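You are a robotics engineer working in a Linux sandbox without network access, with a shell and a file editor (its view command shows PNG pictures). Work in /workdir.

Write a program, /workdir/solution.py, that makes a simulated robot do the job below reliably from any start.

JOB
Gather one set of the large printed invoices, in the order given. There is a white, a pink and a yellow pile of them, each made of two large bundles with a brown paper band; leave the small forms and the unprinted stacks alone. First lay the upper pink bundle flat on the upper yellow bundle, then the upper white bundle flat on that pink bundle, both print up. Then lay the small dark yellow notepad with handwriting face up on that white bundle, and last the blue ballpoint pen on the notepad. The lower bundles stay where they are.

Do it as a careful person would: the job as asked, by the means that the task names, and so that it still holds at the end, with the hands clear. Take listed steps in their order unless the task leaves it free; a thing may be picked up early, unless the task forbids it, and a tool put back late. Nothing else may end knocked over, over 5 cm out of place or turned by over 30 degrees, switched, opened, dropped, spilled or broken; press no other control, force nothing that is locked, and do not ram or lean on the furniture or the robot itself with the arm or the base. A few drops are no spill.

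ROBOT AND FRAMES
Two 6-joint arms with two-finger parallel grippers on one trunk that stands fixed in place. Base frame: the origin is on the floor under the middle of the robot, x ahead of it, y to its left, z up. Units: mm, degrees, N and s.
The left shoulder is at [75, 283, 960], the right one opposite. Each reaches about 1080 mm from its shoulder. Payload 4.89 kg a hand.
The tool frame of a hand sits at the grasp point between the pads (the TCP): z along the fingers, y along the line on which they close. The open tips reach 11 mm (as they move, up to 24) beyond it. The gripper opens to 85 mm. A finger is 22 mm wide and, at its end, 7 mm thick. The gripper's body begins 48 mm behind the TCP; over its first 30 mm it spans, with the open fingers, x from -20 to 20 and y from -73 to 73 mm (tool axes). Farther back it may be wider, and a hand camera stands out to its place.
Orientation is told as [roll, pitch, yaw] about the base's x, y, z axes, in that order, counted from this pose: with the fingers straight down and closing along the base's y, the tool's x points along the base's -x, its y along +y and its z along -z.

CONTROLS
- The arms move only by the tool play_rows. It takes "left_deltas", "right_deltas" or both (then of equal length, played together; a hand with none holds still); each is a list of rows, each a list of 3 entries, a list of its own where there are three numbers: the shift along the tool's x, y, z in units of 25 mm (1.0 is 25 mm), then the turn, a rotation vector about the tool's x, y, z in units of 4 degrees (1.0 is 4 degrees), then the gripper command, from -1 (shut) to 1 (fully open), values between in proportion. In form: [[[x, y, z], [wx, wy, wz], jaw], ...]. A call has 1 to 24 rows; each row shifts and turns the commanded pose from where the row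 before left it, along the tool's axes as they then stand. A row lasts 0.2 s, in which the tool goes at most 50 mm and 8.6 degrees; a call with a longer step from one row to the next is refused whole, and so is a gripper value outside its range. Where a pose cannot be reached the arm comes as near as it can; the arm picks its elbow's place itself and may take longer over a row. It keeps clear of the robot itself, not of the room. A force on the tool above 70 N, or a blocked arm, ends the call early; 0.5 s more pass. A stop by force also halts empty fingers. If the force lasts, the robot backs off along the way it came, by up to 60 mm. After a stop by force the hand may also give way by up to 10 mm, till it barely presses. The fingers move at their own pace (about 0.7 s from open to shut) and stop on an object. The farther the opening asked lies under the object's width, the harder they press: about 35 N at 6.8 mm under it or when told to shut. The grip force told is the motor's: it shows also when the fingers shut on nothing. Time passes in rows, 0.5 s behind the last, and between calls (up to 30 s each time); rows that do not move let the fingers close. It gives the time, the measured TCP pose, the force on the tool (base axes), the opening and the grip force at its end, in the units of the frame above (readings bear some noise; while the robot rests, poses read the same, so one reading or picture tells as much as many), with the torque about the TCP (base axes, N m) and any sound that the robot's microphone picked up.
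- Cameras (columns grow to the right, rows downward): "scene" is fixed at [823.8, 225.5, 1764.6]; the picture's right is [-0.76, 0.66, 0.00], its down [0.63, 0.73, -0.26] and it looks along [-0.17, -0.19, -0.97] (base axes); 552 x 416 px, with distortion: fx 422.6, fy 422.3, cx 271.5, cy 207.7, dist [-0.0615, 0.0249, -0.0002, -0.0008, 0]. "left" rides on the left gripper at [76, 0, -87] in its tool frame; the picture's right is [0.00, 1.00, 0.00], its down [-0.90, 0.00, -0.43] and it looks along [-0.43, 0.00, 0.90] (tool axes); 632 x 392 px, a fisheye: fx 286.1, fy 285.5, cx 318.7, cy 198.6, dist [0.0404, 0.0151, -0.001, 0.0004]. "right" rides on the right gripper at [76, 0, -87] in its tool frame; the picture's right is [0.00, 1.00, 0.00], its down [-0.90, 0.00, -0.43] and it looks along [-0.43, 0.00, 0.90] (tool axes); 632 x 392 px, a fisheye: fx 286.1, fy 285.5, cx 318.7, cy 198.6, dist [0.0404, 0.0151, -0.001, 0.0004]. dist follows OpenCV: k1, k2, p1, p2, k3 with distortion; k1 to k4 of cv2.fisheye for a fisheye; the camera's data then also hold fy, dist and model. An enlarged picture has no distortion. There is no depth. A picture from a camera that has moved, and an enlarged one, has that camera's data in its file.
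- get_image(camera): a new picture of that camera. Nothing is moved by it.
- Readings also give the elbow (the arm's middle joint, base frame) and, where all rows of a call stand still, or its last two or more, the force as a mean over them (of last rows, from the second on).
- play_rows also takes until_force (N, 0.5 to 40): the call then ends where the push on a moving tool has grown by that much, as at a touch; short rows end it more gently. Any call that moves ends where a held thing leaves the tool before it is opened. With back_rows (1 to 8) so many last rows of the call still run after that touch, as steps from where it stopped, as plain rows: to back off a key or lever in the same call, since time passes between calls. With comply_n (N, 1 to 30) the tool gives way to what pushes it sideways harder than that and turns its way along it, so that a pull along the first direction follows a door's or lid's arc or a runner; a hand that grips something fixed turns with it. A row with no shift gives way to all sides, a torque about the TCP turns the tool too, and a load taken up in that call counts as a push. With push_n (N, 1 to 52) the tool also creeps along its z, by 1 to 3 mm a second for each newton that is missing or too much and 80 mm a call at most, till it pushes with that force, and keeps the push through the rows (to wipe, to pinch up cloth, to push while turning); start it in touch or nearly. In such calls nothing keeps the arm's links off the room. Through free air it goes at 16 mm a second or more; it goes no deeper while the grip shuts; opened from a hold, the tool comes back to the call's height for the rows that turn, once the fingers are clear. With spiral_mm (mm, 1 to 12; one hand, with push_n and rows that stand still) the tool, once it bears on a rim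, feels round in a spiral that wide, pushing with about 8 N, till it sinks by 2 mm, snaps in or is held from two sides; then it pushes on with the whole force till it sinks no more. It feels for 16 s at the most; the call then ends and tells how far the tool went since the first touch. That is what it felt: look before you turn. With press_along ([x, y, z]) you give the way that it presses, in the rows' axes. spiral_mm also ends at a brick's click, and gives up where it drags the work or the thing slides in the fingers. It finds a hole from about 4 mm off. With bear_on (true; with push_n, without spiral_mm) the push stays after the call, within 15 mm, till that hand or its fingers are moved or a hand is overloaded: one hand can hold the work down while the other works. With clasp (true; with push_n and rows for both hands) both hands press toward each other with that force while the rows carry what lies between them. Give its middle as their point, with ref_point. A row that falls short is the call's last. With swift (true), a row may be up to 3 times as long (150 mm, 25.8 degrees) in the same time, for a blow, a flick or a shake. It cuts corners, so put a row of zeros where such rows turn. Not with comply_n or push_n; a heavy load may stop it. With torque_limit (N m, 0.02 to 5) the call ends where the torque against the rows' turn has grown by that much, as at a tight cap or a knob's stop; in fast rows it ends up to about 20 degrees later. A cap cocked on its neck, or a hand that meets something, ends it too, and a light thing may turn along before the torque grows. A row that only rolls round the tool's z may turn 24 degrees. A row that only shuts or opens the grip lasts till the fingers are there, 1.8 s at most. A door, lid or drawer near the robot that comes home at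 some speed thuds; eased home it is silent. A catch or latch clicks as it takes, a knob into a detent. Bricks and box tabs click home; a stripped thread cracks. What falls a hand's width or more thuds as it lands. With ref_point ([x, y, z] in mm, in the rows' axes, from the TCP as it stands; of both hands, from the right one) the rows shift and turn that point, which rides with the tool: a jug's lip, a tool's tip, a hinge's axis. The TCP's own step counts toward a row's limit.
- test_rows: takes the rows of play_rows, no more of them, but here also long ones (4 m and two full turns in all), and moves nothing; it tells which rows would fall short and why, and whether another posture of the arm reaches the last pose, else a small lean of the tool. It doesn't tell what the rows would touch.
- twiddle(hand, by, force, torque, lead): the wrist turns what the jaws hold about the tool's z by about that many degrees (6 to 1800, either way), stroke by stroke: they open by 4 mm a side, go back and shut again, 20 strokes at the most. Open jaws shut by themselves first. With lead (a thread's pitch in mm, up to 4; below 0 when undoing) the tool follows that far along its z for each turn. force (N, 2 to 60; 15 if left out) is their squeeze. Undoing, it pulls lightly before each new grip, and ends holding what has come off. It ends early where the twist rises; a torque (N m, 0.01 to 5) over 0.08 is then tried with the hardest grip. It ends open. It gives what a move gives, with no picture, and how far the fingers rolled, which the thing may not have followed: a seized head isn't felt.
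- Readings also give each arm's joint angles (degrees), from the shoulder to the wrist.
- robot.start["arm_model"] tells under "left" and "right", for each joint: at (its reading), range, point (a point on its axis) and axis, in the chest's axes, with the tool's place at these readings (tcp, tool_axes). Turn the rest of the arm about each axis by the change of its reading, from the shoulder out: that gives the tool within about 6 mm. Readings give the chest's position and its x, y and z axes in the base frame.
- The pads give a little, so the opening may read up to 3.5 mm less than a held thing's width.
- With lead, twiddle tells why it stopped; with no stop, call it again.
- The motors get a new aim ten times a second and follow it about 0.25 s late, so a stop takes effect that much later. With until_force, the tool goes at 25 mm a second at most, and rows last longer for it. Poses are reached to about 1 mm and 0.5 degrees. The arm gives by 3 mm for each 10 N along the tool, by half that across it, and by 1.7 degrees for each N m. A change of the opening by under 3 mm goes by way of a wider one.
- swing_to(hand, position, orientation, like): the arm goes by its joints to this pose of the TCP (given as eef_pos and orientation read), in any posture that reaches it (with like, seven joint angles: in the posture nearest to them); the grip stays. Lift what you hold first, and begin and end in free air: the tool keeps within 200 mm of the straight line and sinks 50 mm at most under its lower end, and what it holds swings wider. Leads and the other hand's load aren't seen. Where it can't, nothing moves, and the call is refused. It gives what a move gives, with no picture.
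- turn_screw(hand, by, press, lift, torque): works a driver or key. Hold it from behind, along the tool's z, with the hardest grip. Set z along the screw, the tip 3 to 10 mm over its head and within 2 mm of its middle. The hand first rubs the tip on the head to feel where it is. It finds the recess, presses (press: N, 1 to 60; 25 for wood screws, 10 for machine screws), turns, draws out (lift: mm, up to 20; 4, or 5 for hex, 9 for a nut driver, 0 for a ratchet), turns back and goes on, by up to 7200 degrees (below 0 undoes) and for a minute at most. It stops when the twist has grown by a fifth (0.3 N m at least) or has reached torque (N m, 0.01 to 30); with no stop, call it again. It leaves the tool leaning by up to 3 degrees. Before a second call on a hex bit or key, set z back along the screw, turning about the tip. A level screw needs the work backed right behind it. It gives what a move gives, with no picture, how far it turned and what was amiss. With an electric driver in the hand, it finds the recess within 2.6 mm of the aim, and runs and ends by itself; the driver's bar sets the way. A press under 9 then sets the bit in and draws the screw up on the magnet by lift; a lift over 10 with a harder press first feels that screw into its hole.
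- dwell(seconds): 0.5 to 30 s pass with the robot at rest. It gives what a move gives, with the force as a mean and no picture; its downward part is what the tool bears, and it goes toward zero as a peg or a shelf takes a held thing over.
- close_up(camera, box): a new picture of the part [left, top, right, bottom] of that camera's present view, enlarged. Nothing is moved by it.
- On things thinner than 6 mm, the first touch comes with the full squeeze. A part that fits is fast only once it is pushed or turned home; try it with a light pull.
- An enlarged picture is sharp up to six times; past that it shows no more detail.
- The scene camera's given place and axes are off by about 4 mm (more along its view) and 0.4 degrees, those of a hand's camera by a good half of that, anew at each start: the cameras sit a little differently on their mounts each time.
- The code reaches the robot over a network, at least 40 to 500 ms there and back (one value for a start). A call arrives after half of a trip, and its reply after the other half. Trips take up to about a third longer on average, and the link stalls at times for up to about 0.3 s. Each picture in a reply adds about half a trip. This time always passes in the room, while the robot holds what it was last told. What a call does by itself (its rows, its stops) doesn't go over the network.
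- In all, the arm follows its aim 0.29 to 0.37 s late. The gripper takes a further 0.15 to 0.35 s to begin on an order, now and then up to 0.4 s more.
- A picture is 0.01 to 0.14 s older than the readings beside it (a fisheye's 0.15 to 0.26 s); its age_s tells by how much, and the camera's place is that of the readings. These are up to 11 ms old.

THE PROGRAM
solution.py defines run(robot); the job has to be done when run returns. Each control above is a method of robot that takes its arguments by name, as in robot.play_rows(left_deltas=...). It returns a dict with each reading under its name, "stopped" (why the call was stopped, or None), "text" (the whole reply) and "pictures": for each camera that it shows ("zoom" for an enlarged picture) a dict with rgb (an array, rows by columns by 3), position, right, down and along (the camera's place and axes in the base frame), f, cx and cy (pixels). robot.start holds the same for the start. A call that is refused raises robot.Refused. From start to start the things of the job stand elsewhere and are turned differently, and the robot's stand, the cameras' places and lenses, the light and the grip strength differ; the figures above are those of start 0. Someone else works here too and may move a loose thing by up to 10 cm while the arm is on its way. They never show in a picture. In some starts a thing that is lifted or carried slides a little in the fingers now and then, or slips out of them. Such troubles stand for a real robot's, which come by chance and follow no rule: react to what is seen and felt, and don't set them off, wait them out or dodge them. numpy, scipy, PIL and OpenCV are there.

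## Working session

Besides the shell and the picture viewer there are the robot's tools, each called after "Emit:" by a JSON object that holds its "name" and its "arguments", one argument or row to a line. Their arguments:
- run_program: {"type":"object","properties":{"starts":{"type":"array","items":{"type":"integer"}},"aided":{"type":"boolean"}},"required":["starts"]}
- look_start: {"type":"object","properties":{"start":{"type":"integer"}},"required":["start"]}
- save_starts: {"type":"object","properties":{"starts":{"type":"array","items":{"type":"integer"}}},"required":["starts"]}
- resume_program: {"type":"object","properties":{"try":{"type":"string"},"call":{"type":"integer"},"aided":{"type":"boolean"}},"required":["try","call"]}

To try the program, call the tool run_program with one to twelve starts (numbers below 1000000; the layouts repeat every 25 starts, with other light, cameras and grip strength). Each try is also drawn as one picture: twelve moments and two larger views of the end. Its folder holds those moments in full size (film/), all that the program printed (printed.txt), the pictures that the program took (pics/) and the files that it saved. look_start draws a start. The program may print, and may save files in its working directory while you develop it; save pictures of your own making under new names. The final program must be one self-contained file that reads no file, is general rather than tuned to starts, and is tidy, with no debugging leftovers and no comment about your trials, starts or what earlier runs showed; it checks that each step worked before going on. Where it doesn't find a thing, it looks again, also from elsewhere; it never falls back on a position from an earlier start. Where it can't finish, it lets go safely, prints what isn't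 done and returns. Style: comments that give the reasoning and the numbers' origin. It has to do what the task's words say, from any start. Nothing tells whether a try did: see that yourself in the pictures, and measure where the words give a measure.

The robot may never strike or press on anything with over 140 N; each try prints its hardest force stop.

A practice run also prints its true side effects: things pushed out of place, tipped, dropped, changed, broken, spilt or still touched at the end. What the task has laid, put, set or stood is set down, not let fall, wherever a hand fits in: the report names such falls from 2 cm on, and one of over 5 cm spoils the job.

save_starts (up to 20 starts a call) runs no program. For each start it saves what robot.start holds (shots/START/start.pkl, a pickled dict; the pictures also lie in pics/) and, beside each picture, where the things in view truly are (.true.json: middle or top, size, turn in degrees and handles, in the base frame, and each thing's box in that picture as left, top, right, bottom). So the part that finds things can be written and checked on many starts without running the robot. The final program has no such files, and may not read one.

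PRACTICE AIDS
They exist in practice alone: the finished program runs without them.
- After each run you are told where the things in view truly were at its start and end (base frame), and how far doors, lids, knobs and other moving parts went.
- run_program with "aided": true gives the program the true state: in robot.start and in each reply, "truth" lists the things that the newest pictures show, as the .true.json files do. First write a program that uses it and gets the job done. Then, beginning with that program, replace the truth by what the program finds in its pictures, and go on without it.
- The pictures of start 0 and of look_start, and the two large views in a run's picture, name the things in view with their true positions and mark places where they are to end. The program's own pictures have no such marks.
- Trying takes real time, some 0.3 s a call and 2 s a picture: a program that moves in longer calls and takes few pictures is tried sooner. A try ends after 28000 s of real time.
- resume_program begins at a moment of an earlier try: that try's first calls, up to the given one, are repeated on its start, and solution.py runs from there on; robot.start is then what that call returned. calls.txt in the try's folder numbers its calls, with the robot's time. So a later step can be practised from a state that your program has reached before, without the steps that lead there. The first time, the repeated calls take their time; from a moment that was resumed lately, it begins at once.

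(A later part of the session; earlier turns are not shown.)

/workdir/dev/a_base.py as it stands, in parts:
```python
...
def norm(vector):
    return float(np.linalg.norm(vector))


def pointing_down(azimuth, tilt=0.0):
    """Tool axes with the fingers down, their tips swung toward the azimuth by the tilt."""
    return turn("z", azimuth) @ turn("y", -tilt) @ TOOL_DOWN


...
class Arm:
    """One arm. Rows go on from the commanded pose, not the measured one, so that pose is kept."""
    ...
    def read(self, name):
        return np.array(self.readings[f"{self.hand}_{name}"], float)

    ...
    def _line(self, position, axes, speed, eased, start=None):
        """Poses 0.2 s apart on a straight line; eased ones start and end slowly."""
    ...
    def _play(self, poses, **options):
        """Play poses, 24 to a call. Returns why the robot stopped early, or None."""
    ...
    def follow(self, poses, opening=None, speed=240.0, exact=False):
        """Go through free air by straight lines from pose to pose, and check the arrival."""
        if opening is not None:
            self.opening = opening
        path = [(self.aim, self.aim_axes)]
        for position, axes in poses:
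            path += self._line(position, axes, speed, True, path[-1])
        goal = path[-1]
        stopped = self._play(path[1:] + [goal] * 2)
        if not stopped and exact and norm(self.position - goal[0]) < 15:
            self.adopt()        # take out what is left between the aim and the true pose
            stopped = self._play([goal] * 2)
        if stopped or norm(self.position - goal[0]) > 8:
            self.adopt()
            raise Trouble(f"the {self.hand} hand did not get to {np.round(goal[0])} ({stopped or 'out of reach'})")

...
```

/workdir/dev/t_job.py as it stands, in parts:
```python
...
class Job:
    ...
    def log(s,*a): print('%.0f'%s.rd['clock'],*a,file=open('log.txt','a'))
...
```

Emit:
{"name": "run_program", "arguments": {
  "starts": [0,1,3,4,7,10],
  "aided": true
}}

```text
start 0: the program ran to its end; ended at 30 s after 15 calls; force stops 0; side effects: none; picture: runs/009_start0/film.png
truly, at the start (base frame, mm): banded pink invoice bundle 01257 middle [696.0, 13.0, 777.0], turned -89.0 degrees; banded yellow invoice bundle 01257 middle [688.0, -263.0, 777.0], turned -96.0 degrees; banded white invoice bundle 01257 middle [702.0, 241.0, 778.0], turned -90.0 degrees; yellow notepad middle [925.0, 51.0, 842.0], turned -90.0 degrees; blue ballpoint pen middle [877.0, 245.0, 766.0], turned -85.0 degrees; banded white invoice bundle 01401 middle [700.0, 240.0, 766.0], turned -90.0 degrees; banded yellow invoice bundle 01401 middle [689.0, -262.0, 766.0], turned -96.0 degrees; banded pink invoice bundle 01401 middle [698.0, 14.0, 766.0], turned -89.0 degrees; small clear cup middle [922.0, 262.0, 778.0], turned -90.0 degrees
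truly, at the end (base frame, mm): banded pink invoice bundle 01257 middle [621.0, 12.0, 777.0], turned -88.0 degrees; banded yellow invoice bundle 01257 middle [688.0, -263.0, 777.0], turned -96.0 degrees; banded white invoice bundle 01257 middle [702.0, 241.0, 778.0], turned -90.0 degrees; yellow notepad middle [925.0, 51.0, 842.0], turned -90.0 degrees; blue ballpoint pen middle [877.0, 245.0, 766.0], turned -85.0 degrees; banded yellow invoice bundle 01401 middle [689.0, -262.0, 766.0], turned -96.0 degrees; face-down pink sheet 01248 middle [712.0, -524.0, 793.0], its own corners [[563.0, -618.0, 793.0], [583.0, -403.0, 793.0], [861.0, -430.0, 793.0], [840.0, -645.0, 793.0]], 100% lying open; gathered invoice stack middle [705.0, -518.0, 784.0], turned -96.0 degrees; banded white invoice bundle 01401 middle [700.0, 240.0, 766.0], turned -90.0 degrees; face-down pink sheet 01249 middle [703.0, -553.0, 794.0], its own corners [[543.0, -627.0, 794.0], [591.0, -417.0, 794.0], [863.0, -479.0, 794.0], [814.0, -690.0, 792.0]], 100% lying open; gathered invoice stack middle [698.0, -512.0, 768.0], turned -97.0 degrees; face-down yellow sheet 01249 middle [716.0, -547.0, 794.0], its own corners [[556.0, -621.0, 794.0], [604.0, -411.0, 793.0], [876.0, -473.0, 793.0], [827.0, -684.0, 792.0]], 100% lying open; face-down white sheet 01249 middle [718.0, -580.0, 793.0], its own corners [[563.0, -665.0, 793.0], [597.0, -452.0, 793.0], [873.0, -495.0, 793.0], [839.0, -709.0, 791.0]], 100% lying open; face-down white sheet 01250 middle [720.0, -618.0, 794.0], its own corners [[558.0, -689.0, 793.0], [611.0, -480.0, 794.0], [881.0, -547.0, 793.0], [829.0, -757.0, 789.0]], 100% lying open; face-down yellow sheet 01250 middle [720.0, -619.0, 794.0], its own corners [[559.0, -690.0, 793.0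], [611.0, -481.0, 795.0], [882.0, -548.0, 794.0], [830.0, -758.0, 790.0]], 100% lying open; topmost face-down pink sheet 01250 middle [721.0, -620.0, 794.0], its own corners [[559.0, -691.0, 793.0], [612.0, -482.0, 795.0], [882.0, -549.0, 794.0], [830.0, -759.0, 790.0]], 100% lying open
TROUBLE the right hand did not get to [ 560. -360. 1110.] (out of reach)

start 1: the program ran to its end; ended at 108 s after 55 calls; force stops 0; side effects: none; picture: runs/009_start1/film.png
truly, at the start (base frame, mm): banded pink invoice bundle 01257 middle [696.0, 13.0, 777.0], turned -89.0 degrees; banded yellow invoice bundle 01257 middle [688.0, -263.0, 777.0], turned -96.0 degrees; banded white invoice bundle 01257 middle [702.0, 241.0, 778.0], turned -90.0 degrees; yellow notepad middle [925.0, 51.0, 842.0], turned -90.0 degrees; blue ballpoint pen middle [935.0, 219.0, 766.0], turned -2.0 degrees; banded white invoice bundle 01401 middle [700.0, 240.0, 766.0], turned -90.0 degrees; banded yellow invoice bundle 01401 middle [689.0, -262.0, 766.0], turned -96.0 degrees; banded pink invoice bundle 01401 middle [698.0, 14.0, 766.0], turned -89.0 degrees
truly, at the end (base frame, mm): banded pink invoice bundle 01257 middle [688.0, -262.0, 788.0], turned -96.0 degrees; banded yellow invoice bundle 01257 middle [688.0, -263.0, 777.0], turned -96.0 degrees; banded white invoice bundle 01257 middle [628.0, 240.0, 778.0], turned -89.0 degrees; yellow notepad middle [925.0, 51.0, 842.0], turned -90.0 degrees; blue ballpoint pen middle [935.0, 219.0, 766.0], turned -2.0 degrees; banded white invoice bundle 01401 middle [700.0, 240.0, 766.0], turned -90.0 degrees; banded pink invoice bundle 01401 middle [697.0, 14.0, 766.0], turned -89.0 degrees
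TROUBLE the right hand did not get to [ 627.  184. 1127.] (out of reach)

start 3: the program ran to its end; ended at 300 s after 162 calls; force stops 0; side effects: none; picture: runs/009_start3/film.png
truly, at the start (base frame, mm): banded pink invoice bundle 01257 middle [696.0, 63.0, 777.0], turned -89.0 degrees; banded yellow invoice bundle 01257 middle [688.0, -213.0, 777.0], turned -96.0 degrees; banded white invoice bundle 01257 middle [702.0, 291.0, 778.0], turned -90.0 degrees; yellow notepad middle [925.0, 101.0, 842.0], turned -90.0 degrees; blue ballpoint pen middle [860.0, 227.0, 766.0], turned -90.0 degrees; banded white invoice bundle 01401 middle [700.0, 290.0, 766.0], turned -90.0 degrees; banded yellow invoice bundle 01401 middle [689.0, -212.0, 766.0], turned -96.0 degrees; banded pink invoice bundle 01401 middle [698.0, 64.0, 766.0], turned -89.0 degrees; small clear cup middle [922.0, 312.0, 778.0], turned -90.0 degrees; gathered invoice stack middle [705.0, -468.0, 784.0], turned -96.0 degrees; face-down pink sheet 01248 middle [712.0, -474.0, 793.0], its own corners [[563.0, -568.0, 793.0], [583.0, -353.0, 793.0], [861.0, -380.0, 793.0], [840.0, -595.0, 793.0]], 100% lying open; gathered invoice stack middle [698.0, -462.0, 768.0], turned -97.0 degrees; face-down pink sheet 01249 middle [703.0, -503.0, 794.0], its own corners [[543.0, -577.0, 794.0], [591.0, -367.0, 794.0], [863.0, -429.0, 794.0], [814.0, -640.0, 792.0]], 100% lying open; face-down yellow sheet 01249 middle [716.0, -497.0, 794.0], its own corners [[556.0, -571.0, 794.0], [604.0, -361.0, 793.0], [876.0, -423.0, 793.0], [827.0, -634.0, 792.0]], 100% lying open
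truly, at the end (base frame, mm): banded pink invoice bundle 01257 middle [686.0, -214.0, 788.0], turned -97.0 degrees; banded white invoice bundle 01257 middle [686.0, -214.0, 800.0], turned -96.0 degrees; yellow notepad middle [687.0, -214.0, 809.0], turned -96.0 degrees; blue ballpoint pen middle [687.0, -214.0, 817.0], turned -37.0 degrees; face-down pink sheet 01248 middle [712.0, -474.0, 793.0], its own corners [[563.0, -568.0, 793.0], [583.0, -353.0, 793.0], [861.0, -380.0, 793.0], [840.0, -595.0, 793.0]], 100% lying open; gathered invoice stack middle [705.0, -468.0, 784.0], turned -96.0 degrees; gathered invoice stack middle [698.0, -462.0, 768.0], turned -97.0 degrees; banded pink invoice bundle 01401 middle [697.0, 64.0, 766.0], turned -89.0 degrees; face-down yellow sheet 01249 middle [716.0, -497.0, 794.0], its own corners [[556.0, -571.0, 794.0], [604.0, -361.0, 793.0], [876.0, -423.0, 793.0], [827.0, -634.0, 792.0]], 100% lying open; face-down pink sheet 01249 middle [703.0, -503.0, 794.0], its own corners [[543.0, -577.0, 794.0], [591.0, -367.0, 794.0], [863.0, -429.0, 794.0], [814.0, -640.0, 792.0]], 100% lying open; face-down white sheet 01249 middle [718.0, -530.0, 793.0], its own corners [[563.0, -615.0, 793.0], [597.0, -402.0, 793.0], [873.0, -445.0, 793.0], [839.0, -659.0, 791.0]], 100% lying open; face-down white sheet 01250 middle [720.0, -568.0, 794.0], its own corners [[558.0, -639.0, 793.0], [611.0, -430.0, 794.0], [881.0, -497.0, 793.0], [829.0, -707.0, 789.0]], 100% lying open; face-down yellow sheet 01250 middle [720.0, -569.0, 794.0], its own corners [[559.0, -640.0, 793.0], [611.0, -431.0, 795.0], [882.0, -498.0, 794.0], [830.0, -708.0, 790.0]], 100% lying open; topmost face-down pink sheet 01250 middle [721.0, -570.0, 794.0], its own corners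 [[559.0, -641.0, 793.0], [612.0, -432.0, 795.0], [882.0, -499.0, 794.0], [830.0, -709.0, 790.0]], 100% lying open; grey card box lid middle [998.0, -44.0, 809.0], turned -91.0 degrees; grey card box middle [998.0, -44.0, 786.0], turned -91.0 degrees

start 4: the program ran to its end; ended at 31 s after 15 calls; force stops 0; side effects: none; picture: runs/009_start4/film.png
truly, at the start (base frame, mm): banded pink invoice bundle 01257 middle [696.0, -37.0, 777.0], turned -89.0 degrees; banded yellow invoice bundle 01257 middle [688.0, -313.0, 777.0], turned -96.0 degrees; banded white invoice bundle 01257 middle [702.0, 191.0, 778.0], turned -90.0 degrees; yellow notepad middle [925.0, 1.0, 842.0], turned -90.0 degrees; blue ballpoint pen middle [936.0, 151.0, 766.0], turned -8.0 degrees; banded white invoice bundle 01401 middle [700.0, 190.0, 766.0], turned -90.0 degrees; banded yellow invoice bundle 01401 middle [689.0, -312.0, 766.0], turned -96.0 degrees; small clear cup middle [922.0, 212.0, 778.0], turned -90.0 degrees; green rag middle [1006.0, 380.0, 776.0], its own corners [[907.0, 519.0, 763.0], [915.0, 246.0, 761.0], [1113.0, 266.0, 761.0], [1106.0, 509.0, 761.0]], 56% lying open; grey rag middle [1032.0, 331.0, 762.0], its own corners [[950.0, 388.0, 761.0], [969.0, 253.0, 761.0], [1119.0, 275.0, 762.0], [1091.0, 411.0, 761.0]], 92% lying open; banded pink invoice bundle 01401 middle [697.0, -36.0, 766.0], turned -89.0 degrees; top small yellow form 01301 middle [935.0, 590.0, 773.0], its own corners [[828.0, 518.0, 773.0], [1044.0, 522.0, 773.0], [1042.0, 662.0, 773.0], [826.0, 658.0, 773.0]], 100% lying open; banded small yellow form stack middle [935.0, 590.0, 766.0], turned 1.0 degrees; face-down pink sheet 01248 middle [712.0, -574.0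, 793.0], its own corners [[563.0, -668.0, 793.0], [583.0, -453.0, 793.0], [861.0, -480.0, 793.0], [840.0, -695.0, 793.0]], 100% lying open; gathered invoice stack middle [705.0, -568.0, 784.0], turned -96.0 degrees; gathered invoice stack middle [698.0, -562.0, 768.0], turned -97.0 degrees
truly, at the end (base frame, mm): banded pink invoice bundle 01257 middle [622.0, -38.0, 777.0], turned -88.0 degrees; banded yellow invoice bundle 01257 middle [688.0, -313.0, 777.0], turned -96.0 degrees; banded white invoice bundle 01257 middle [702.0, 191.0, 778.0], turned -90.0 degrees; yellow notepad middle [925.0, 1.0, 842.0], turned -90.0 degrees; blue ballpoint pen middle [936.0, 151.0, 766.0], turned -8.0 degrees; banded yellow invoice bundle 01401 middle [689.0, -312.0, 766.0], turned -96.0 degrees; face-down pink sheet 01248 middle [712.0, -574.0, 793.0], its own corners [[563.0, -668.0, 793.0], [583.0, -453.0, 793.0], [861.0, -480.0, 793.0], [840.0, -695.0, 793.0]], 100% lying open; gathered invoice stack middle [705.0, -568.0, 784.0], turned -96.0 degrees; banded white invoice bundle 01401 middle [700.0, 190.0, 766.0], turned -90.0 degrees; gathered invoice stack middle [698.0, -562.0, 768.0], turned -97.0 degrees; face-down pink sheet 01249 middle [703.0, -603.0, 794.0], its own corners [[543.0, -677.0, 794.0], [591.0, -467.0, 794.0], [863.0, -529.0, 794.0], [814.0, -740.0, 792.0]], 100% lying open; face-down yellow sheet 01249 middle [716.0, -597.0, 794.0], its own corners [[556.0, -671.0, 794.0], [604.0, -461.0, 793.0], [876.0, -523.0, 793.0], [827.0, -734.0, 792.0]], 100% lying open
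TROUBLE the right hand did not get to [ 560. -360. 1110.] (out of reach)

start 7: the program ran to its end; ended at 122 s after 57 calls; force stops 0; side effects: none; picture: runs/009_start7/film.png
truly, at the start (base frame, mm): banded pink invoice bundle 01257 middle [746.0, -37.0, 777.0], turned -89.0 degrees; banded yellow invoice bundle 01257 middle [738.0, -313.0, 777.0], turned -96.0 degrees; banded white invoice bundle 01257 middle [752.0, 191.0, 778.0], turned -90.0 degrees; yellow notepad middle [975.0, 1.0, 842.0], turned -90.0 degrees; blue ballpoint pen middle [975.0, 134.0, 766.0], turned -180.0 degrees; banded yellow invoice bundle 01401 middle [739.0, -312.0, 766.0], turned -96.0 degrees; banded white invoice bundle 01401 middle [750.0, 190.0, 766.0], turned -90.0 degrees; banded pink invoice bundle 01401 middle [747.0, -36.0, 766.0], turned -89.0 degrees; gathered invoice stack middle [755.0, -568.0, 784.0], turned -96.0 degrees; face-down pink sheet 01248 middle [762.0, -574.0, 793.0], its own corners [[613.0, -668.0, 793.0], [633.0, -453.0, 793.0], [911.0, -480.0, 793.0], [890.0, -695.0, 793.0]], 100% lying open; gathered invoice stack middle [748.0, -562.0, 768.0], turned -97.0 degrees
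truly, at the end (base frame, mm): banded pink invoice bundle 01257 middle [737.0, -313.0, 788.0], turned -96.0 degrees; banded yellow invoice bundle 01257 middle [738.0, -313.0, 777.0], turned -95.0 degrees; banded white invoice bundle 01257 middle [677.0, 191.0, 778.0], turned -90.0 degrees; yellow notepad middle [975.0, 1.0, 842.0], turned -90.0 degrees; blue ballpoint pen middle [975.0, 134.0, 766.0], turned -180.0 degrees; banded yellow invoice bundle 01401 middle [739.0, -312.0, 766.0], turned -95.0 degrees; face-down pink sheet 01248 middle [762.0, -574.0, 793.0], its own corners [[613.0, -668.0, 793.0], [633.0, -453.0, 793.0], [911.0, -480.0, 793.0], [890.0, -695.0, 793.0]], 100% lying open; gathered invoice stack middle [755.0, -568.0, 784.0], turned -96.0 degrees; banded white invoice bundle 01401 middle [750.0, 190.0, 766.0], turned -90.0 degrees; gathered invoice stack middle [748.0, -562.0, 768.0], turned -97.0 degrees; face-down pink sheet 01249 middle [753.0, -603.0, 794.0], its own corners [[593.0, -677.0, 794.0], [641.0, -467.0, 794.0], [913.0, -529.0, 794.0], [864.0, -740.0, 792.0]], 100% lying open; face-down yellow sheet 01249 middle [766.0, -597.0, 794.0], its own corners [[606.0, -671.0, 794.0], [654.0, -461.0, 793.0], [926.0, -523.0, 793.0], [877.0, -734.0, 792.0]], 100% lying open
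TROUBLE the right hand did not get to [ 560. -360. 1110.] (out of reach)

start 10: the program ran to its end; ended at 79 s after 41 calls; force stops 0; side effects: none; picture: runs/009_start10/film.png
truly, at the start (base frame, mm): banded pink invoice bundle 01257 middle [746.0, 63.0, 777.0], turned -89.0 degrees; banded yellow invoice bundle 01257 middle [738.0, -213.0, 777.0], turned -96.0 degrees; banded white invoice bundle 01257 middle [752.0, 291.0, 778.0], turned -90.0 degrees; yellow notepad middle [975.0, 101.0, 842.0], turned -90.0 degrees; blue ballpoint pen middle [923.0, 212.0, 766.0], turned -106.0 degrees; banded white invoice bundle 01401 middle [750.0, 290.0, 766.0], turned -90.0 degrees; banded yellow invoice bundle 01401 middle [739.0, -212.0, 766.0], turned -96.0 degrees; banded pink invoice bundle 01401 middle [748.0, 64.0, 766.0], turned -89.0 degrees; gathered invoice stack middle [755.0, -468.0, 784.0], turned -96.0 degrees; gathered invoice stack middle [748.0, -462.0, 768.0], turned -97.0 degrees; face-down pink sheet 01248 middle [762.0, -474.0, 793.0], its own corners [[613.0, -568.0, 793.0], [633.0, -353.0, 793.0], [911.0, -380.0, 793.0], [890.0, -595.0, 793.0]], 100% lying open
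truly, at the end (base frame, mm): banded pink invoice bundle 01257 middle [675.0, -204.0, 788.0], turned -96.0 degrees; banded yellow invoice bundle 01257 middle [738.0, -213.0, 777.0], turned -96.0 degrees; banded white invoice bundle 01257 middle [752.0, 291.0, 778.0], turned -90.0 degrees; yellow notepad middle [975.0, 101.0, 842.0], turned -90.0 degrees; blue ballpoint pen middle [923.0, 212.0, 766.0], turned -106.0 degrees; face-down pink sheet 01248 middle [762.0, -474.0, 793.0], its own corners [[613.0, -568.0, 793.0], [633.0, -353.0, 793.0], [911.0, -380.0, 793.0], [890.0, -595.0, 793.0]], 100% lying open; gathered invoice stack middle [755.0, -468.0, 784.0], turned -96.0 degrees; face-down pink sheet 01249 middle [753.0, -503.0, 794.0], its own corners [[593.0, -577.0, 794.0], [641.0, -367.0, 794.0], [913.0, -429.0, 794.0], [864.0, -640.0, 792.0]], 100% lying open; face-down yellow sheet 01249 middle [766.0, -497.0, 794.0], its own corners [[606.0, -571.0, 794.0], [654.0, -361.0, 793.0], [926.0, -423.0, 793.0], [877.0, -634.0, 792.0]], 100% lying open; banded yellow invoice bundle 01401 middle [739.0, -212.0, 766.0], turned -96.0 degrees; gathered invoice stack middle [748.0, -462.0, 768.0], turned -97.0 degrees; face-down white sheet 01249 middle [768.0, -530.0, 793.0], its own corners [[613.0, -615.0, 793.0], [647.0, -402.0, 793.0], [923.0, -445.0, 793.0], [889.0, -659.0, 791.0]], 100% lying open; face-down white sheet 01250 middle [770.0, -568.0, 794.0], its own corners [[608.0, -639.0, 793.0], [661.0, -430.0, 794.0], [931.0, -497.0, 793.0], [879.0, -707.0, 789.0]], 100% lying open; face-down yellow sheet 01250 middle [770.0, -569.0, 794.0], its own corners [[609.0, -640.0, 793.0], [661.0, -431.0, 795.0], [932.0, -498.0, 794.0], [880.0, -708.0, 790.0]], 100%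 lying open; topmost face-down pink sheet 01250 middle [771.0, -570.0, 794.0], its own corners [[609.0, -641.0, 793.0], [662.0, -432.0, 795.0], [932.0, -499.0, 794.0], [880.0, -709.0, 790.0]], 100% lying open
TROUBLE the left hand did not get to [ 624. -167. 1156.] (out of reach)
```

```bash
cd /workdir
cut -c1-150 runs/009_start3/log.txt | tail -26; tail -3 runs/009_start0/calls.txt
cd dev; cat > e4.py <<'E'

def run(robot):
    np.set_printoptions(precision=1,suppress=True)
    rd=dict(robot.start); A=Arm(robot,rd,'right')
    a=(np.array([560,-360,1110.]),pointing_down(0)); b=(np.array([615,0,1140.]),pointing_down(28,0)); c=(np.array([620,180,1127.]),pointing_down(38,10))
    for speed in (240,180):
      for g in (b,a,c,a):
        path=A._line(*g,speed,True)
        st=A._play(path+[path[-1]]*2)
        out=[A.position-g[0]]; t=rd['clock']
        for k in range(3):
            A._play([path[-1]]); out.append(A.position-g[0])
        print(speed,len(path),t,st,*out)
E
cat a_base.py e4.py > ../solution.py
```

```text
181 slid tilt 15 z 845.0 F [1.7 0.  4.6]
184 look pad [911. 101. 845.] 0.0 0
187 rel 15.0 every row is in reach
193 pre pad [911.0, 101.0, 842.0] -90.0 0
196 in False False [861.4 100.4 841.7] [861. 101. 842.]
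205 held w 6.0 6.0 F [-0.4  0.8 -1.6] M [0.03, 0.1, 0.08]
205 lifted pad [911.0, 102.0, 867.0] -90.0 0
209   w 6.0 F [-0.5  0.2 -0.6] M [-0.02, 0.09, 0.05] [747.5   3.3 874.6]
209   way pad [797.0, 2.0, 874.0] -92.0 0
212   w 6.0 F [-0.5 -0.1 -1.3] M [0.02, 0.05, 0.07] [632.4 -96.5 875.2]
212   way pad [682.0, -99.0, 875.0] -94.0 0
216   w 6.0 F [-0.7  1.  -0.4] M [0.01, 0.1, 0.06] [ 519.5 -195.8  875.7]
216   way pad [569.0, -200.0, 876.0] -96.0 0
223 down F [-0.5  1.4  3. ] [ 517.8 -195.5  808.4] [ 518.4 -195.2  809. ]
235 look pad [ 567. -200.  812.] -6.0 0
246 slid tilt 10 z 811.8 F [-1.4 -1.4  6.7]
249 look pad [ 687. -214.  812.] -6.0 0
249 [('pink 57', [686.0, -214.0, 788.0]), ('yello57', [689.0, -213.0, 777.0]), ('yello01', [689.0, -212.0, 766.0]), ('pink 01', [697.0, 64.0, 766.0])]
256 pen [860. 227. 766.] -90.0
266 pen [860. 227. 766.] -90.0
276 pen down True [861.6 280.1 790.8] [860.  281.  787.8]
280 w 9.5 9.5
280 lifted pen [859.0, 230.0, 823.0] -91.0 0
290 above pen [687.0, -213.0, 825.0] -37.0 1
292 True [ 645.  -182.2  842.4] [ 644.6 -180.8  839.8]
300 end pen [687.0, -214.0, 817.0] -37.0 0
13 26.8 s play_rows
14 26.9 s get_image
15 30.1 s play_rows
```

Emit:
{"name": "run_program", "arguments": {
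  "starts": [0],
  "aided": true
}}

```text
start 0: the program ran to its end; ended at 51 s after 32 calls; force stops 0; side effects: none; picture: runs/010_start0/film.png
truly, at the start (base frame, mm): banded pink invoice bundle 01257 middle [696.0, 13.0, 777.0], turned -89.0 degrees; banded yellow invoice bundle 01257 middle [688.0, -263.0, 777.0], turned -96.0 degrees; banded white invoice bundle 01257 middle [702.0, 241.0, 778.0], turned -90.0 degrees; yellow notepad middle [925.0, 51.0, 842.0], turned -90.0 degrees; blue ballpoint pen middle [877.0, 245.0, 766.0], turned -85.0 degrees; banded white invoice bundle 01401 middle [700.0, 240.0, 766.0], turned -90.0 degrees; banded yellow invoice bundle 01401 middle [689.0, -262.0, 766.0], turned -96.0 degrees; banded pink invoice bundle 01401 middle [698.0, 14.0, 766.0], turned -89.0 degrees; small clear cup middle [922.0, 262.0, 778.0], turned -90.0 degrees
truly, at the end (base frame, mm): banded pink invoice bundle 01257 middle [696.0, 13.0, 777.0], turned -89.0 degrees; banded yellow invoice bundle 01257 middle [688.0, -263.0, 777.0], turned -96.0 degrees; banded white invoice bundle 01257 middle [702.0, 241.0, 778.0], turned -90.0 degrees; yellow notepad middle [925.0, 51.0, 842.0], turned -90.0 degrees; blue ballpoint pen middle [877.0, 245.0, 766.0], turned -85.0 degrees; banded white invoice bundle 01401 middle [700.0, 240.0, 766.0], turned -90.0 degrees; banded yellow invoice bundle 01401 middle [689.0, -262.0, 766.0], turned -96.0 degrees; face-down pink sheet 01248 middle [712.0, -524.0, 793.0], its own corners [[563.0, -618.0, 793.0], [583.0, -403.0, 793.0], [861.0, -430.0, 793.0], [840.0, -645.0, 793.0]], 100% lying open; gathered invoice stack middle [705.0, -518.0, 784.0], turned -96.0 degrees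; face-down pink sheet 01249 middle [703.0, -553.0, 794.0], its own corners [[543.0, -627.0, 794.0], [591.0, -417.0, 794.0], [863.0, -479.0, 794.0], [814.0, -690.0, 792.0]], 100% lying open; gathered invoice stack middle [698.0, -512.0, 768.0], turned -97.0 degrees; face-down yellow sheet 01249 middle [716.0, -547.0, 794.0], its own corners [[556.0, -621.0, 794.0], [604.0, -411.0, 793.0], [876.0, -473.0, 793.0], [827.0, -684.0, 792.0]], 100% lying open; face-down white sheet 01249 middle [718.0, -580.0, 793.0], its own corners [[563.0, -665.0, 793.0], [597.0, -452.0, 793.0], [873.0, -495.0, 793.0], [839.0, -709.0, 791.0]], 100% lying open; small clear cup middle [922.0, 262.0, 778.0], turned -90.0 degrees; face-down white sheet 01250 middle [720.0, -618.0, 794.0], its own corners [[558.0, -689.0, 793.0], [611.0, -480.0, 794.0], [881.0, -547.0, 793.0], [829.0, -757.0, 789.0]], 100% lying open; face-down yellow sheet 01250 middle [720.0, -619.0, 794.0], its own corners [[559.0, -690.0, 793.0], [611.0, -481.0, 795.0], [882.0, -548.0, 794.0], [830.0, -758.0, 790.0]], 100% lying open
240 5 2.1 None [ 1.9  0.1 -0.9] [ 1.8 -0.1 -0.8] [ 1.8  0.  -0.9] [ 1.8  0.  -0.8]
240 9 7.8 None [ 2.2 -1.6 -2.2] [ 2.3 -1.5 -2.2] [ 2.3 -1.5 -2.2] [ 2.3 -1.5 -2.2]
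240 13 14.3 None [ 0.2  2.2 -1. ] [ 0.3  2.1 -0.9] [ 0.3  2.2 -1. ] [ 0.3  2.2 -1. ]
240 13 21.0 None [ 2.6 -2.5 -1.7] [ 2.6 -2.4 -1.7] [ 2.6 -2.4 -1.7] [ 2.7 -2.4 -1.7]
180 12 27.3 None [ 1.2  0.  -0.5] [ 1.2 -0.1 -0.7] [ 1.2 -0.1 -0.6] [ 1.2 -0.1 -0.6]
180 12 33.6 None [-1.8  0.8  1.3] [-1.7  0.9  1.3] [-1.7  0.9  1.3] [-1.7  0.9  1.3]
180 17 40.9 None [0.4 0.2 0.5] [0.4 0.  0.7] [0.4 0.  0.6] [0.4 0.  0.6]
180 17 48.4 None [-0.3  0.2  1. ] [-0.3  0.3  1. ] [-0.3  0.3  1. ] [-0.3  0.3  1. ]
```

```bash
cd /workdir/dev; python3 - <<'E'
s=open('a_base.py').read()
s=s.replace("if not stopped and exact and norm(self.position - goal[0]) < 15:","if not stopped and (0 if exact else 6) < norm(self.position - goal[0]) < 25:")
open('a_base.py','w').write(s)
E
cat a_base.py t_job.py > ../solution.py
```

```text
(no output)
```

Emit:
{"name": "run_program", "arguments": {
  "starts": [0,1,4,7,10,12],
  "aided": true
}}

```text
start 0: the program ran to its end; ended at 311 s after 168 calls; force stops 0; side effects: none; picture: runs/011_start0/film.png
truly, at the start (base frame, mm): banded pink invoice bundle 01257 middle [696.0, 13.0, 777.0], turned -89.0 degrees; banded yellow invoice bundle 01257 middle [688.0, -263.0, 777.0], turned -96.0 degrees; banded white invoice bundle 01257 middle [702.0, 241.0, 778.0], turned -90.0 degrees; yellow notepad middle [925.0, 51.0, 842.0], turned -90.0 degrees; blue ballpoint pen middle [877.0, 245.0, 766.0], turned -85.0 degrees; banded white invoice bundle 01401 middle [700.0, 240.0, 766.0], turned -90.0 degrees; banded yellow invoice bundle 01401 middle [689.0, -262.0, 766.0], turned -96.0 degrees; banded pink invoice bundle 01401 middle [698.0, 14.0, 766.0], turned -89.0 degrees; small clear cup middle [922.0, 262.0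, 778.0], turned -90.0 degrees
truly, at the end (base frame, mm): banded pink invoice bundle 01257 middle [688.0, -263.0, 788.0], turned -96.0 degrees; banded yellow invoice bundle 01257 middle [689.0, -263.0, 777.0], turned -96.0 degrees; banded white invoice bundle 01257 middle [688.0, -263.0, 800.0], turned -96.0 degrees; yellow notepad middle [688.0, -263.0, 809.0], turned -96.0 degrees; blue ballpoint pen middle [686.0, -263.0, 817.0], turned -39.0 degrees; banded yellow invoice bundle 01401 middle [689.0, -262.0, 766.0], turned -95.0 degrees; banded pink invoice bundle 01401 middle [697.0, 14.0, 766.0], turned -89.0 degrees; face-down pink sheet 01248 middle [712.0, -524.0, 793.0], its own corners [[563.0, -618.0, 793.0], [583.0, -403.0, 793.0], [861.0, -430.0, 793.0], [840.0, -645.0, 793.0]], 100% lying open; gathered invoice stack middle [705.0, -518.0, 784.0], turned -96.0 degrees; gathered invoice stack middle [698.0, -512.0, 768.0], turned -97.0 degrees; face-down yellow sheet 01249 middle [716.0, -547.0, 794.0], its own corners [[556.0, -621.0, 794.0], [604.0, -411.0, 793.0], [876.0, -473.0, 793.0], [827.0, -684.0, 792.0]], 100% lying open; face-down pink sheet 01249 middle [703.0, -553.0, 794.0], its own corners [[543.0, -627.0, 794.0], [591.0, -417.0, 794.0], [863.0, -479.0, 794.0], [814.0, -690.0, 792.0]], 100% lying open; face-down white sheet 01249 middle [718.0, -580.0, 793.0], its own corners [[563.0, -665.0, 793.0], [597.0, -452.0, 793.0], [873.0, -495.0, 793.0], [839.0, -709.0, 791.0]], 100% lying open; grey card box lid middle [998.0, -94.0, 809.0], turned -91.0 degrees; face-down white sheet 01250 middle [720.0, -618.0, 794.0], its own corners [[558.0, -689.0, 793.0], [611.0, -480.0, 794.0], [881.0, -547.0, 793.0], [829.0, -757.0, 789.0]], 100% lying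 open; face-down yellow sheet 01250 middle [720.0, -619.0, 794.0], its own corners [[559.0, -690.0, 793.0], [611.0, -481.0, 795.0], [882.0, -548.0, 794.0], [830.0, -758.0, 790.0]], 100% lying open

start 1: the program ran to its end; ended at 313 s after 166 calls; force stops 0; side effects: none; picture: runs/011_start1/film.png
truly, at the start (base frame, mm): banded pink invoice bundle 01257 middle [696.0, 13.0, 777.0], turned -89.0 degrees; banded yellow invoice bundle 01257 middle [688.0, -263.0, 777.0], turned -96.0 degrees; banded white invoice bundle 01257 middle [702.0, 241.0, 778.0], turned -90.0 degrees; yellow notepad middle [925.0, 51.0, 842.0], turned -90.0 degrees; blue ballpoint pen middle [935.0, 219.0, 766.0], turned -2.0 degrees; banded white invoice bundle 01401 middle [700.0, 240.0, 766.0], turned -90.0 degrees; banded yellow invoice bundle 01401 middle [689.0, -262.0, 766.0], turned -96.0 degrees; banded pink invoice bundle 01401 middle [698.0, 14.0, 766.0], turned -89.0 degrees
truly, at the end (base frame, mm): banded yellow invoice bundle 01257 middle [689.0, -263.0, 777.0], turned -95.0 degrees; banded white invoice bundle 01257 middle [686.0, -263.0, 800.0], turned -96.0 degrees; yellow notepad middle [688.0, -262.0, 809.0], turned -96.0 degrees; blue ballpoint pen middle [688.0, -263.0, 817.0], turned -39.0 degrees; banded yellow invoice bundle 01401 middle [689.0, -262.0, 766.0], turned -95.0 degrees; banded pink invoice bundle 01401 middle [697.0, 14.0, 766.0], turned -89.0 degrees; gathered invoice stack middle [705.0, -518.0, 784.0], turned -96.0 degrees; face-down pink sheet 01248 middle [712.0, -524.0, 793.0], its own corners [[563.0, -618.0, 793.0], [583.0, -403.0, 793.0], [861.0, -430.0, 793.0], [840.0, -645.0, 793.0]], 100%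 lying open; gathered invoice stack middle [698.0, -512.0, 768.0], turned -97.0 degrees; face-down yellow sheet 01249 middle [716.0, -547.0, 794.0], its own corners [[556.0, -621.0, 794.0], [604.0, -411.0, 793.0], [876.0, -473.0, 793.0], [827.0, -684.0, 792.0]], 100% lying open; face-down pink sheet 01249 middle [703.0, -553.0, 794.0], its own corners [[543.0, -627.0, 794.0], [591.0, -417.0, 794.0], [863.0, -479.0, 794.0], [814.0, -690.0, 792.0]], 100% lying open; face-down white sheet 01249 middle [718.0, -580.0, 793.0], its own corners [[563.0, -665.0, 793.0], [597.0, -452.0, 793.0], [873.0, -495.0, 793.0], [839.0, -709.0, 791.0]], 100% lying open; grey card box lid middle [998.0, -94.0, 809.0], turned -91.0 degrees; face-down white sheet 01250 middle [720.0, -618.0, 794.0], its own corners [[558.0, -689.0, 793.0], [611.0, -480.0, 794.0], [881.0, -547.0, 793.0], [829.0, -757.0, 789.0]], 100% lying open; face-down yellow sheet 01250 middle [720.0, -619.0, 794.0], its own corners [[559.0, -690.0, 793.0], [611.0, -481.0, 795.0], [882.0, -548.0, 794.0], [830.0, -758.0, 790.0]], 100% lying open; topmost face-down pink sheet 01250 middle [721.0, -620.0, 794.0], its own corners [[559.0, -691.0, 793.0], [612.0, -482.0, 795.0], [882.0, -549.0, 794.0], [830.0, -759.0, 790.0]], 100% lying open

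start 4: the program ran to its end; ended at 319 s after 166 calls; force stops 0; side effects: none; picture: runs/011_start4/film.png
truly, at the start (base frame, mm): banded pink invoice bundle 01257 middle [696.0, -37.0, 777.0], turned -89.0 degrees; banded yellow invoice bundle 01257 middle [688.0, -313.0, 777.0], turned -96.0 degrees; banded white invoice bundle 01257 middle [702.0, 191.0, 778.0], turned -90.0 degrees; yellow notepad middle [925.0, 1.0, 842.0], turned -90.0 degrees; blue ballpoint pen middle [936.0, 151.0, 766.0], turned -8.0 degrees; banded white invoice bundle 01401 middle [700.0, 190.0, 766.0], turned -90.0 degrees; banded yellow invoice bundle 01401 middle [689.0, -312.0, 766.0], turned -96.0 degrees; small clear cup middle [922.0, 212.0, 778.0], turned -90.0 degrees; green rag middle [1006.0, 380.0, 776.0], its own corners [[907.0, 519.0, 763.0], [915.0, 246.0, 761.0], [1113.0, 266.0, 761.0], [1106.0, 509.0, 761.0]], 56% lying open; grey rag middle [1032.0, 331.0, 762.0], its own corners [[950.0, 388.0, 761.0], [969.0, 253.0, 761.0], [1119.0, 275.0, 762.0], [1091.0, 411.0, 761.0]], 92% lying open; banded pink invoice bundle 01401 middle [697.0, -36.0, 766.0], turned -89.0 degrees; top small yellow form 01301 middle [935.0, 590.0, 773.0], its own corners [[828.0, 518.0, 773.0], [1044.0, 522.0, 773.0], [1042.0, 662.0, 773.0], [826.0, 658.0, 773.0]], 100% lying open; banded small yellow form stack middle [935.0, 590.0, 766.0], turned 1.0 degrees; face-down pink sheet 01248 middle [712.0, -574.0, 793.0], its own corners [[563.0, -668.0, 793.0], [583.0, -453.0, 793.0], [861.0, -480.0, 793.0], [840.0, -695.0, 793.0]], 100% lying open; gathered invoice stack middle [705.0, -568.0, 784.0], turned -96.0 degrees; gathered invoice stack middle [698.0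, -562.0, 768.0], turned -97.0 degrees
truly, at the end (base frame, mm): banded pink invoice bundle 01257 middle [688.0, -313.0, 788.0], turned -96.0 degrees; banded yellow invoice bundle 01257 middle [689.0, -313.0, 777.0], turned -96.0 degrees; banded white invoice bundle 01257 middle [687.0, -313.0, 800.0], turned -96.0 degrees; yellow notepad middle [689.0, -313.0, 809.0], turned -95.0 degrees; blue ballpoint pen middle [688.0, -312.0, 817.0], turned -41.0 degrees; banded yellow invoice bundle 01401 middle [689.0, -312.0, 766.0], turned -95.0 degrees; banded pink invoice bundle 01401 middle [697.0, -36.0, 766.0], turned -89.0 degrees; gathered invoice stack middle [705.0, -568.0, 784.0], turned -96.0 degrees; face-down pink sheet 01248 middle [712.0, -574.0, 793.0], its own corners [[563.0, -668.0, 793.0], [583.0, -453.0, 793.0], [861.0, -480.0, 793.0], [840.0, -695.0, 793.0]], 100% lying open; gathered invoice stack middle [698.0, -562.0, 768.0], turned -97.0 degrees; face-down yellow sheet 01249 middle [716.0, -597.0, 794.0], its own corners [[556.0, -671.0, 794.0], [604.0, -461.0, 793.0], [876.0, -523.0, 793.0], [827.0, -734.0, 792.0]], 100% lying open; face-down pink sheet 01249 middle [703.0, -603.0, 794.0], its own corners [[543.0, -677.0, 794.0], [591.0, -467.0, 794.0], [863.0, -529.0, 794.0], [814.0, -740.0, 792.0]], 100% lying open; face-down white sheet 01249 middle [718.0, -630.0, 793.0], its own corners [[563.0, -715.0, 793.0], [597.0, -502.0, 793.0], [873.0, -545.0, 793.0], [839.0, -759.0, 791.0]], 100% lying open; grey card box lid middle [998.0, -144.0, 809.0], turned -91.0 degrees; grey card box middle [998.0, -144.0, 786.0], turned -91.0 degrees

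start 7: the program ran to its end; ended at 343 s after 167 calls; force stops 0; side effects: none; picture: runs/011_start7/film.png
truly, at the start (base frame, mm): banded pink invoice bundle 01257 middle [746.0, -37.0, 777.0], turned -89.0 degrees; banded yellow invoice bundle 01257 middle [738.0, -313.0, 777.0], turned -96.0 degrees; banded white invoice bundle 01257 middle [752.0, 191.0, 778.0], turned -90.0 degrees; yellow notepad middle [975.0, 1.0, 842.0], turned -90.0 degrees; blue ballpoint pen middle [975.0, 134.0, 766.0], turned -180.0 degrees; banded yellow invoice bundle 01401 middle [739.0, -312.0, 766.0], turned -96.0 degrees; banded white invoice bundle 01401 middle [750.0, 190.0, 766.0], turned -90.0 degrees; banded pink invoice bundle 01401 middle [747.0, -36.0, 766.0], turned -89.0 degrees; gathered invoice stack middle [755.0, -568.0, 784.0], turned -96.0 degrees; face-down pink sheet 01248 middle [762.0, -574.0, 793.0], its own corners [[613.0, -668.0, 793.0], [633.0, -453.0, 793.0], [911.0, -480.0, 793.0], [890.0, -695.0, 793.0]], 100% lying open; gathered invoice stack middle [748.0, -562.0, 768.0], turned -97.0 degrees
truly, at the end (base frame, mm): banded pink invoice bundle 01257 middle [738.0, -312.0, 788.0], turned -96.0 degrees; banded yellow invoice bundle 01257 middle [739.0, -313.0, 777.0], turned -95.0 degrees; banded white invoice bundle 01257 middle [740.0, -312.0, 800.0], turned -96.0 degrees; yellow notepad middle [738.0, -314.0, 809.0], turned -96.0 degrees; blue ballpoint pen middle [975.0, 134.0, 766.0], turned -180.0 degrees; banded yellow invoice bundle 01401 middle [739.0, -312.0, 766.0], turned -95.0 degrees; banded pink invoice bundle 01401 middle [747.0, -36.0, 766.0], turned -89.0 degrees; gathered invoice stack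 middle [755.0, -568.0, 784.0], turned -96.0 degrees; face-down pink sheet 01248 middle [762.0, -574.0, 793.0], its own corners [[613.0, -668.0, 793.0], [633.0, -453.0, 793.0], [911.0, -480.0, 793.0], [890.0, -695.0, 793.0]], 100% lying open; gathered invoice stack middle [748.0, -562.0, 768.0], turned -97.0 degrees; face-down yellow sheet 01249 middle [766.0, -597.0, 794.0], its own corners [[606.0, -671.0, 794.0], [654.0, -461.0, 793.0], [926.0, -523.0, 793.0], [877.0, -734.0, 792.0]], 100% lying open; face-down pink sheet 01249 middle [753.0, -603.0, 794.0], its own corners [[593.0, -677.0, 794.0], [641.0, -467.0, 794.0], [913.0, -529.0, 794.0], [864.0, -740.0, 792.0]], 100% lying open; face-down white sheet 01249 middle [768.0, -630.0, 793.0], its own corners [[613.0, -715.0, 793.0], [647.0, -502.0, 793.0], [923.0, -545.0, 793.0], [889.0, -759.0, 791.0]], 100% lying open; grey card box lid middle [1048.0, -144.0, 809.0], turned -91.0 degrees; grey card box middle [1048.0, -144.0, 786.0], turned -91.0 degrees

start 10: the program ran to its end; ended at 320 s after 167 calls; force stops 0; side effects: none; picture: runs/011_start10/film.png
truly, at the start (base frame, mm): banded pink invoice bundle 01257 middle [746.0, 63.0, 777.0], turned -89.0 degrees; banded yellow invoice bundle 01257 middle [738.0, -213.0, 777.0], turned -96.0 degrees; banded white invoice bundle 01257 middle [752.0, 291.0, 778.0], turned -90.0 degrees; yellow notepad middle [975.0, 101.0, 842.0], turned -90.0 degrees; blue ballpoint pen middle [923.0, 212.0, 766.0], turned -106.0 degrees; banded white invoice bundle 01401 middle [750.0, 290.0, 766.0], turned -90.0 degrees; banded yellow invoice bundle 01401 middle [739.0, -212.0, 766.0], turned -96.0 degrees; banded pink invoice bundle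 01401 middle [748.0, 64.0, 766.0], turned -89.0 degrees; gathered invoice stack middle [755.0, -468.0, 784.0], turned -96.0 degrees; gathered invoice stack middle [748.0, -462.0, 768.0], turned -97.0 degrees; face-down pink sheet 01248 middle [762.0, -474.0, 793.0], its own corners [[613.0, -568.0, 793.0], [633.0, -353.0, 793.0], [911.0, -380.0, 793.0], [890.0, -595.0, 793.0]], 100% lying open
truly, at the end (base frame, mm): banded pink invoice bundle 01257 middle [736.0, -214.0, 788.0], turned -96.0 degrees; banded yellow invoice bundle 01257 middle [739.0, -213.0, 777.0], turned -95.0 degrees; banded white invoice bundle 01257 middle [736.0, -214.0, 800.0], turned -96.0 degrees; yellow notepad middle [737.0, -213.0, 809.0], turned -96.0 degrees; blue ballpoint pen middle [923.0, 212.0, 766.0], turned -106.0 degrees; banded yellow invoice bundle 01401 middle [739.0, -212.0, 766.0], turned -95.0 degrees; face-down pink sheet 01248 middle [762.0, -474.0, 793.0], its own corners [[613.0, -568.0, 793.0], [633.0, -353.0, 793.0], [911.0, -380.0, 793.0], [890.0, -595.0, 793.0]], 100% lying open; gathered invoice stack middle [755.0, -468.0, 784.0], turned -96.0 degrees; banded pink invoice bundle 01401 middle [747.0, 64.0, 766.0], turned -89.0 degrees; gathered invoice stack middle [748.0, -462.0, 768.0], turned -97.0 degrees; face-down yellow sheet 01249 middle [766.0, -497.0, 794.0], its own corners [[606.0, -571.0, 794.0], [654.0, -361.0, 793.0], [926.0, -423.0, 793.0], [877.0, -634.0, 792.0]], 100% lying open; face-down pink sheet 01249 middle [753.0, -503.0, 794.0], its own corners [[593.0, -577.0, 794.0], [641.0, -367.0, 794.0], [913.0, -429.0, 794.0], [864.0, -640.0, 792.0]], 100% lying open; face-down white sheet 01249 middle [768.0, -530.0, 793.0], its own corners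 [[613.0, -615.0, 793.0], [647.0, -402.0, 793.0], [923.0, -445.0, 793.0], [889.0, -659.0, 791.0]], 100% lying open; grey card box lid middle [1048.0, -44.0, 809.0], turned -91.0 degrees; face-down white sheet 01250 middle [770.0, -568.0, 794.0], its own corners [[608.0, -639.0, 793.0], [661.0, -430.0, 794.0], [931.0, -497.0, 793.0], [879.0, -707.0, 789.0]], 100% lying open; face-down yellow sheet 01250 middle [770.0, -569.0, 794.0], its own corners [[609.0, -640.0, 793.0], [661.0, -431.0, 795.0], [932.0, -498.0, 794.0], [880.0, -708.0, 790.0]], 100% lying open

start 12: the program ran to its end; ended at 299 s after 168 calls; force stops 0; side effects: none; picture: runs/011_start12/film.png
truly, at the start (base frame, mm): banded pink invoice bundle 01257 middle [696.0, -37.0, 777.0], turned -88.0 degrees; banded yellow invoice bundle 01257 middle [688.0, -313.0, 777.0], turned -95.0 degrees; banded white invoice bundle 01257 middle [702.0, 191.0, 778.0], turned -90.0 degrees; yellow notepad middle [925.0, 1.0, 842.0], turned -90.0 degrees; blue ballpoint pen middle [873.0, 113.0, 766.0], turned -105.0 degrees; banded white invoice bundle 01401 middle [700.0, 190.0, 766.0], turned -90.0 degrees; banded yellow invoice bundle 01401 middle [689.0, -312.0, 766.0], turned -96.0 degrees; banded pink invoice bundle 01401 middle [697.0, -36.0, 766.0], turned -88.0 degrees; small clear cup middle [922.0, 212.0, 778.0], turned -90.0 degrees
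truly, at the end (base frame, mm): banded pink invoice bundle 01257 middle [688.0, -313.0, 788.0], turned -95.0 degrees; banded yellow invoice bundle 01257 middle [689.0, -313.0, 777.0], turned -95.0 degrees; banded white invoice bundle 01257 middle [688.0, -313.0, 800.0], turned -95.0 degrees; yellow notepad middle [688.0, -313.0, 809.0], turned -96.0 degrees; blue ballpoint pen middle [873.0, 113.0, 766.0], turned -105.0 degrees; banded yellow invoice bundle 01401 middle [689.0, -312.0, 766.0], turned -95.0 degrees; banded pink invoice bundle 01401 middle [697.0, -36.0, 766.0], turned -88.0 degrees; gathered invoice stack middle [705.0, -568.0, 784.0], turned -95.0 degrees; face-down pink sheet 01248 middle [712.0, -574.0, 793.0], its own corners [[563.0, -668.0, 793.0], [583.0, -453.0, 793.0], [861.0, -480.0, 793.0], [841.0, -695.0, 793.0]], 100% lying open; gathered invoice stack middle [698.0, -562.0, 768.0], turned -96.0 degrees; face-down yellow sheet 01249 middle [716.0, -597.0, 794.0], its own corners [[556.0, -671.0, 794.0], [604.0, -460.0, 793.0], [876.0, -523.0, 793.0], [828.0, -734.0, 792.0]], 100% lying open; face-down pink sheet 01249 middle [703.0, -603.0, 794.0], its own corners [[543.0, -677.0, 794.0], [591.0, -466.0, 794.0], [863.0, -529.0, 794.0], [815.0, -740.0, 792.0]], 100% lying open; face-down white sheet 01249 middle [718.0, -630.0, 793.0], its own corners [[563.0, -715.0, 793.0], [597.0, -502.0, 793.0], [873.0, -545.0, 793.0], [839.0, -758.0, 791.0]], 100% lying open; grey card box lid middle [998.0, -144.0, 809.0], turned -91.0 degrees; grey card box middle [998.0, -144.0, 786.0], turned -91.0 degrees
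```

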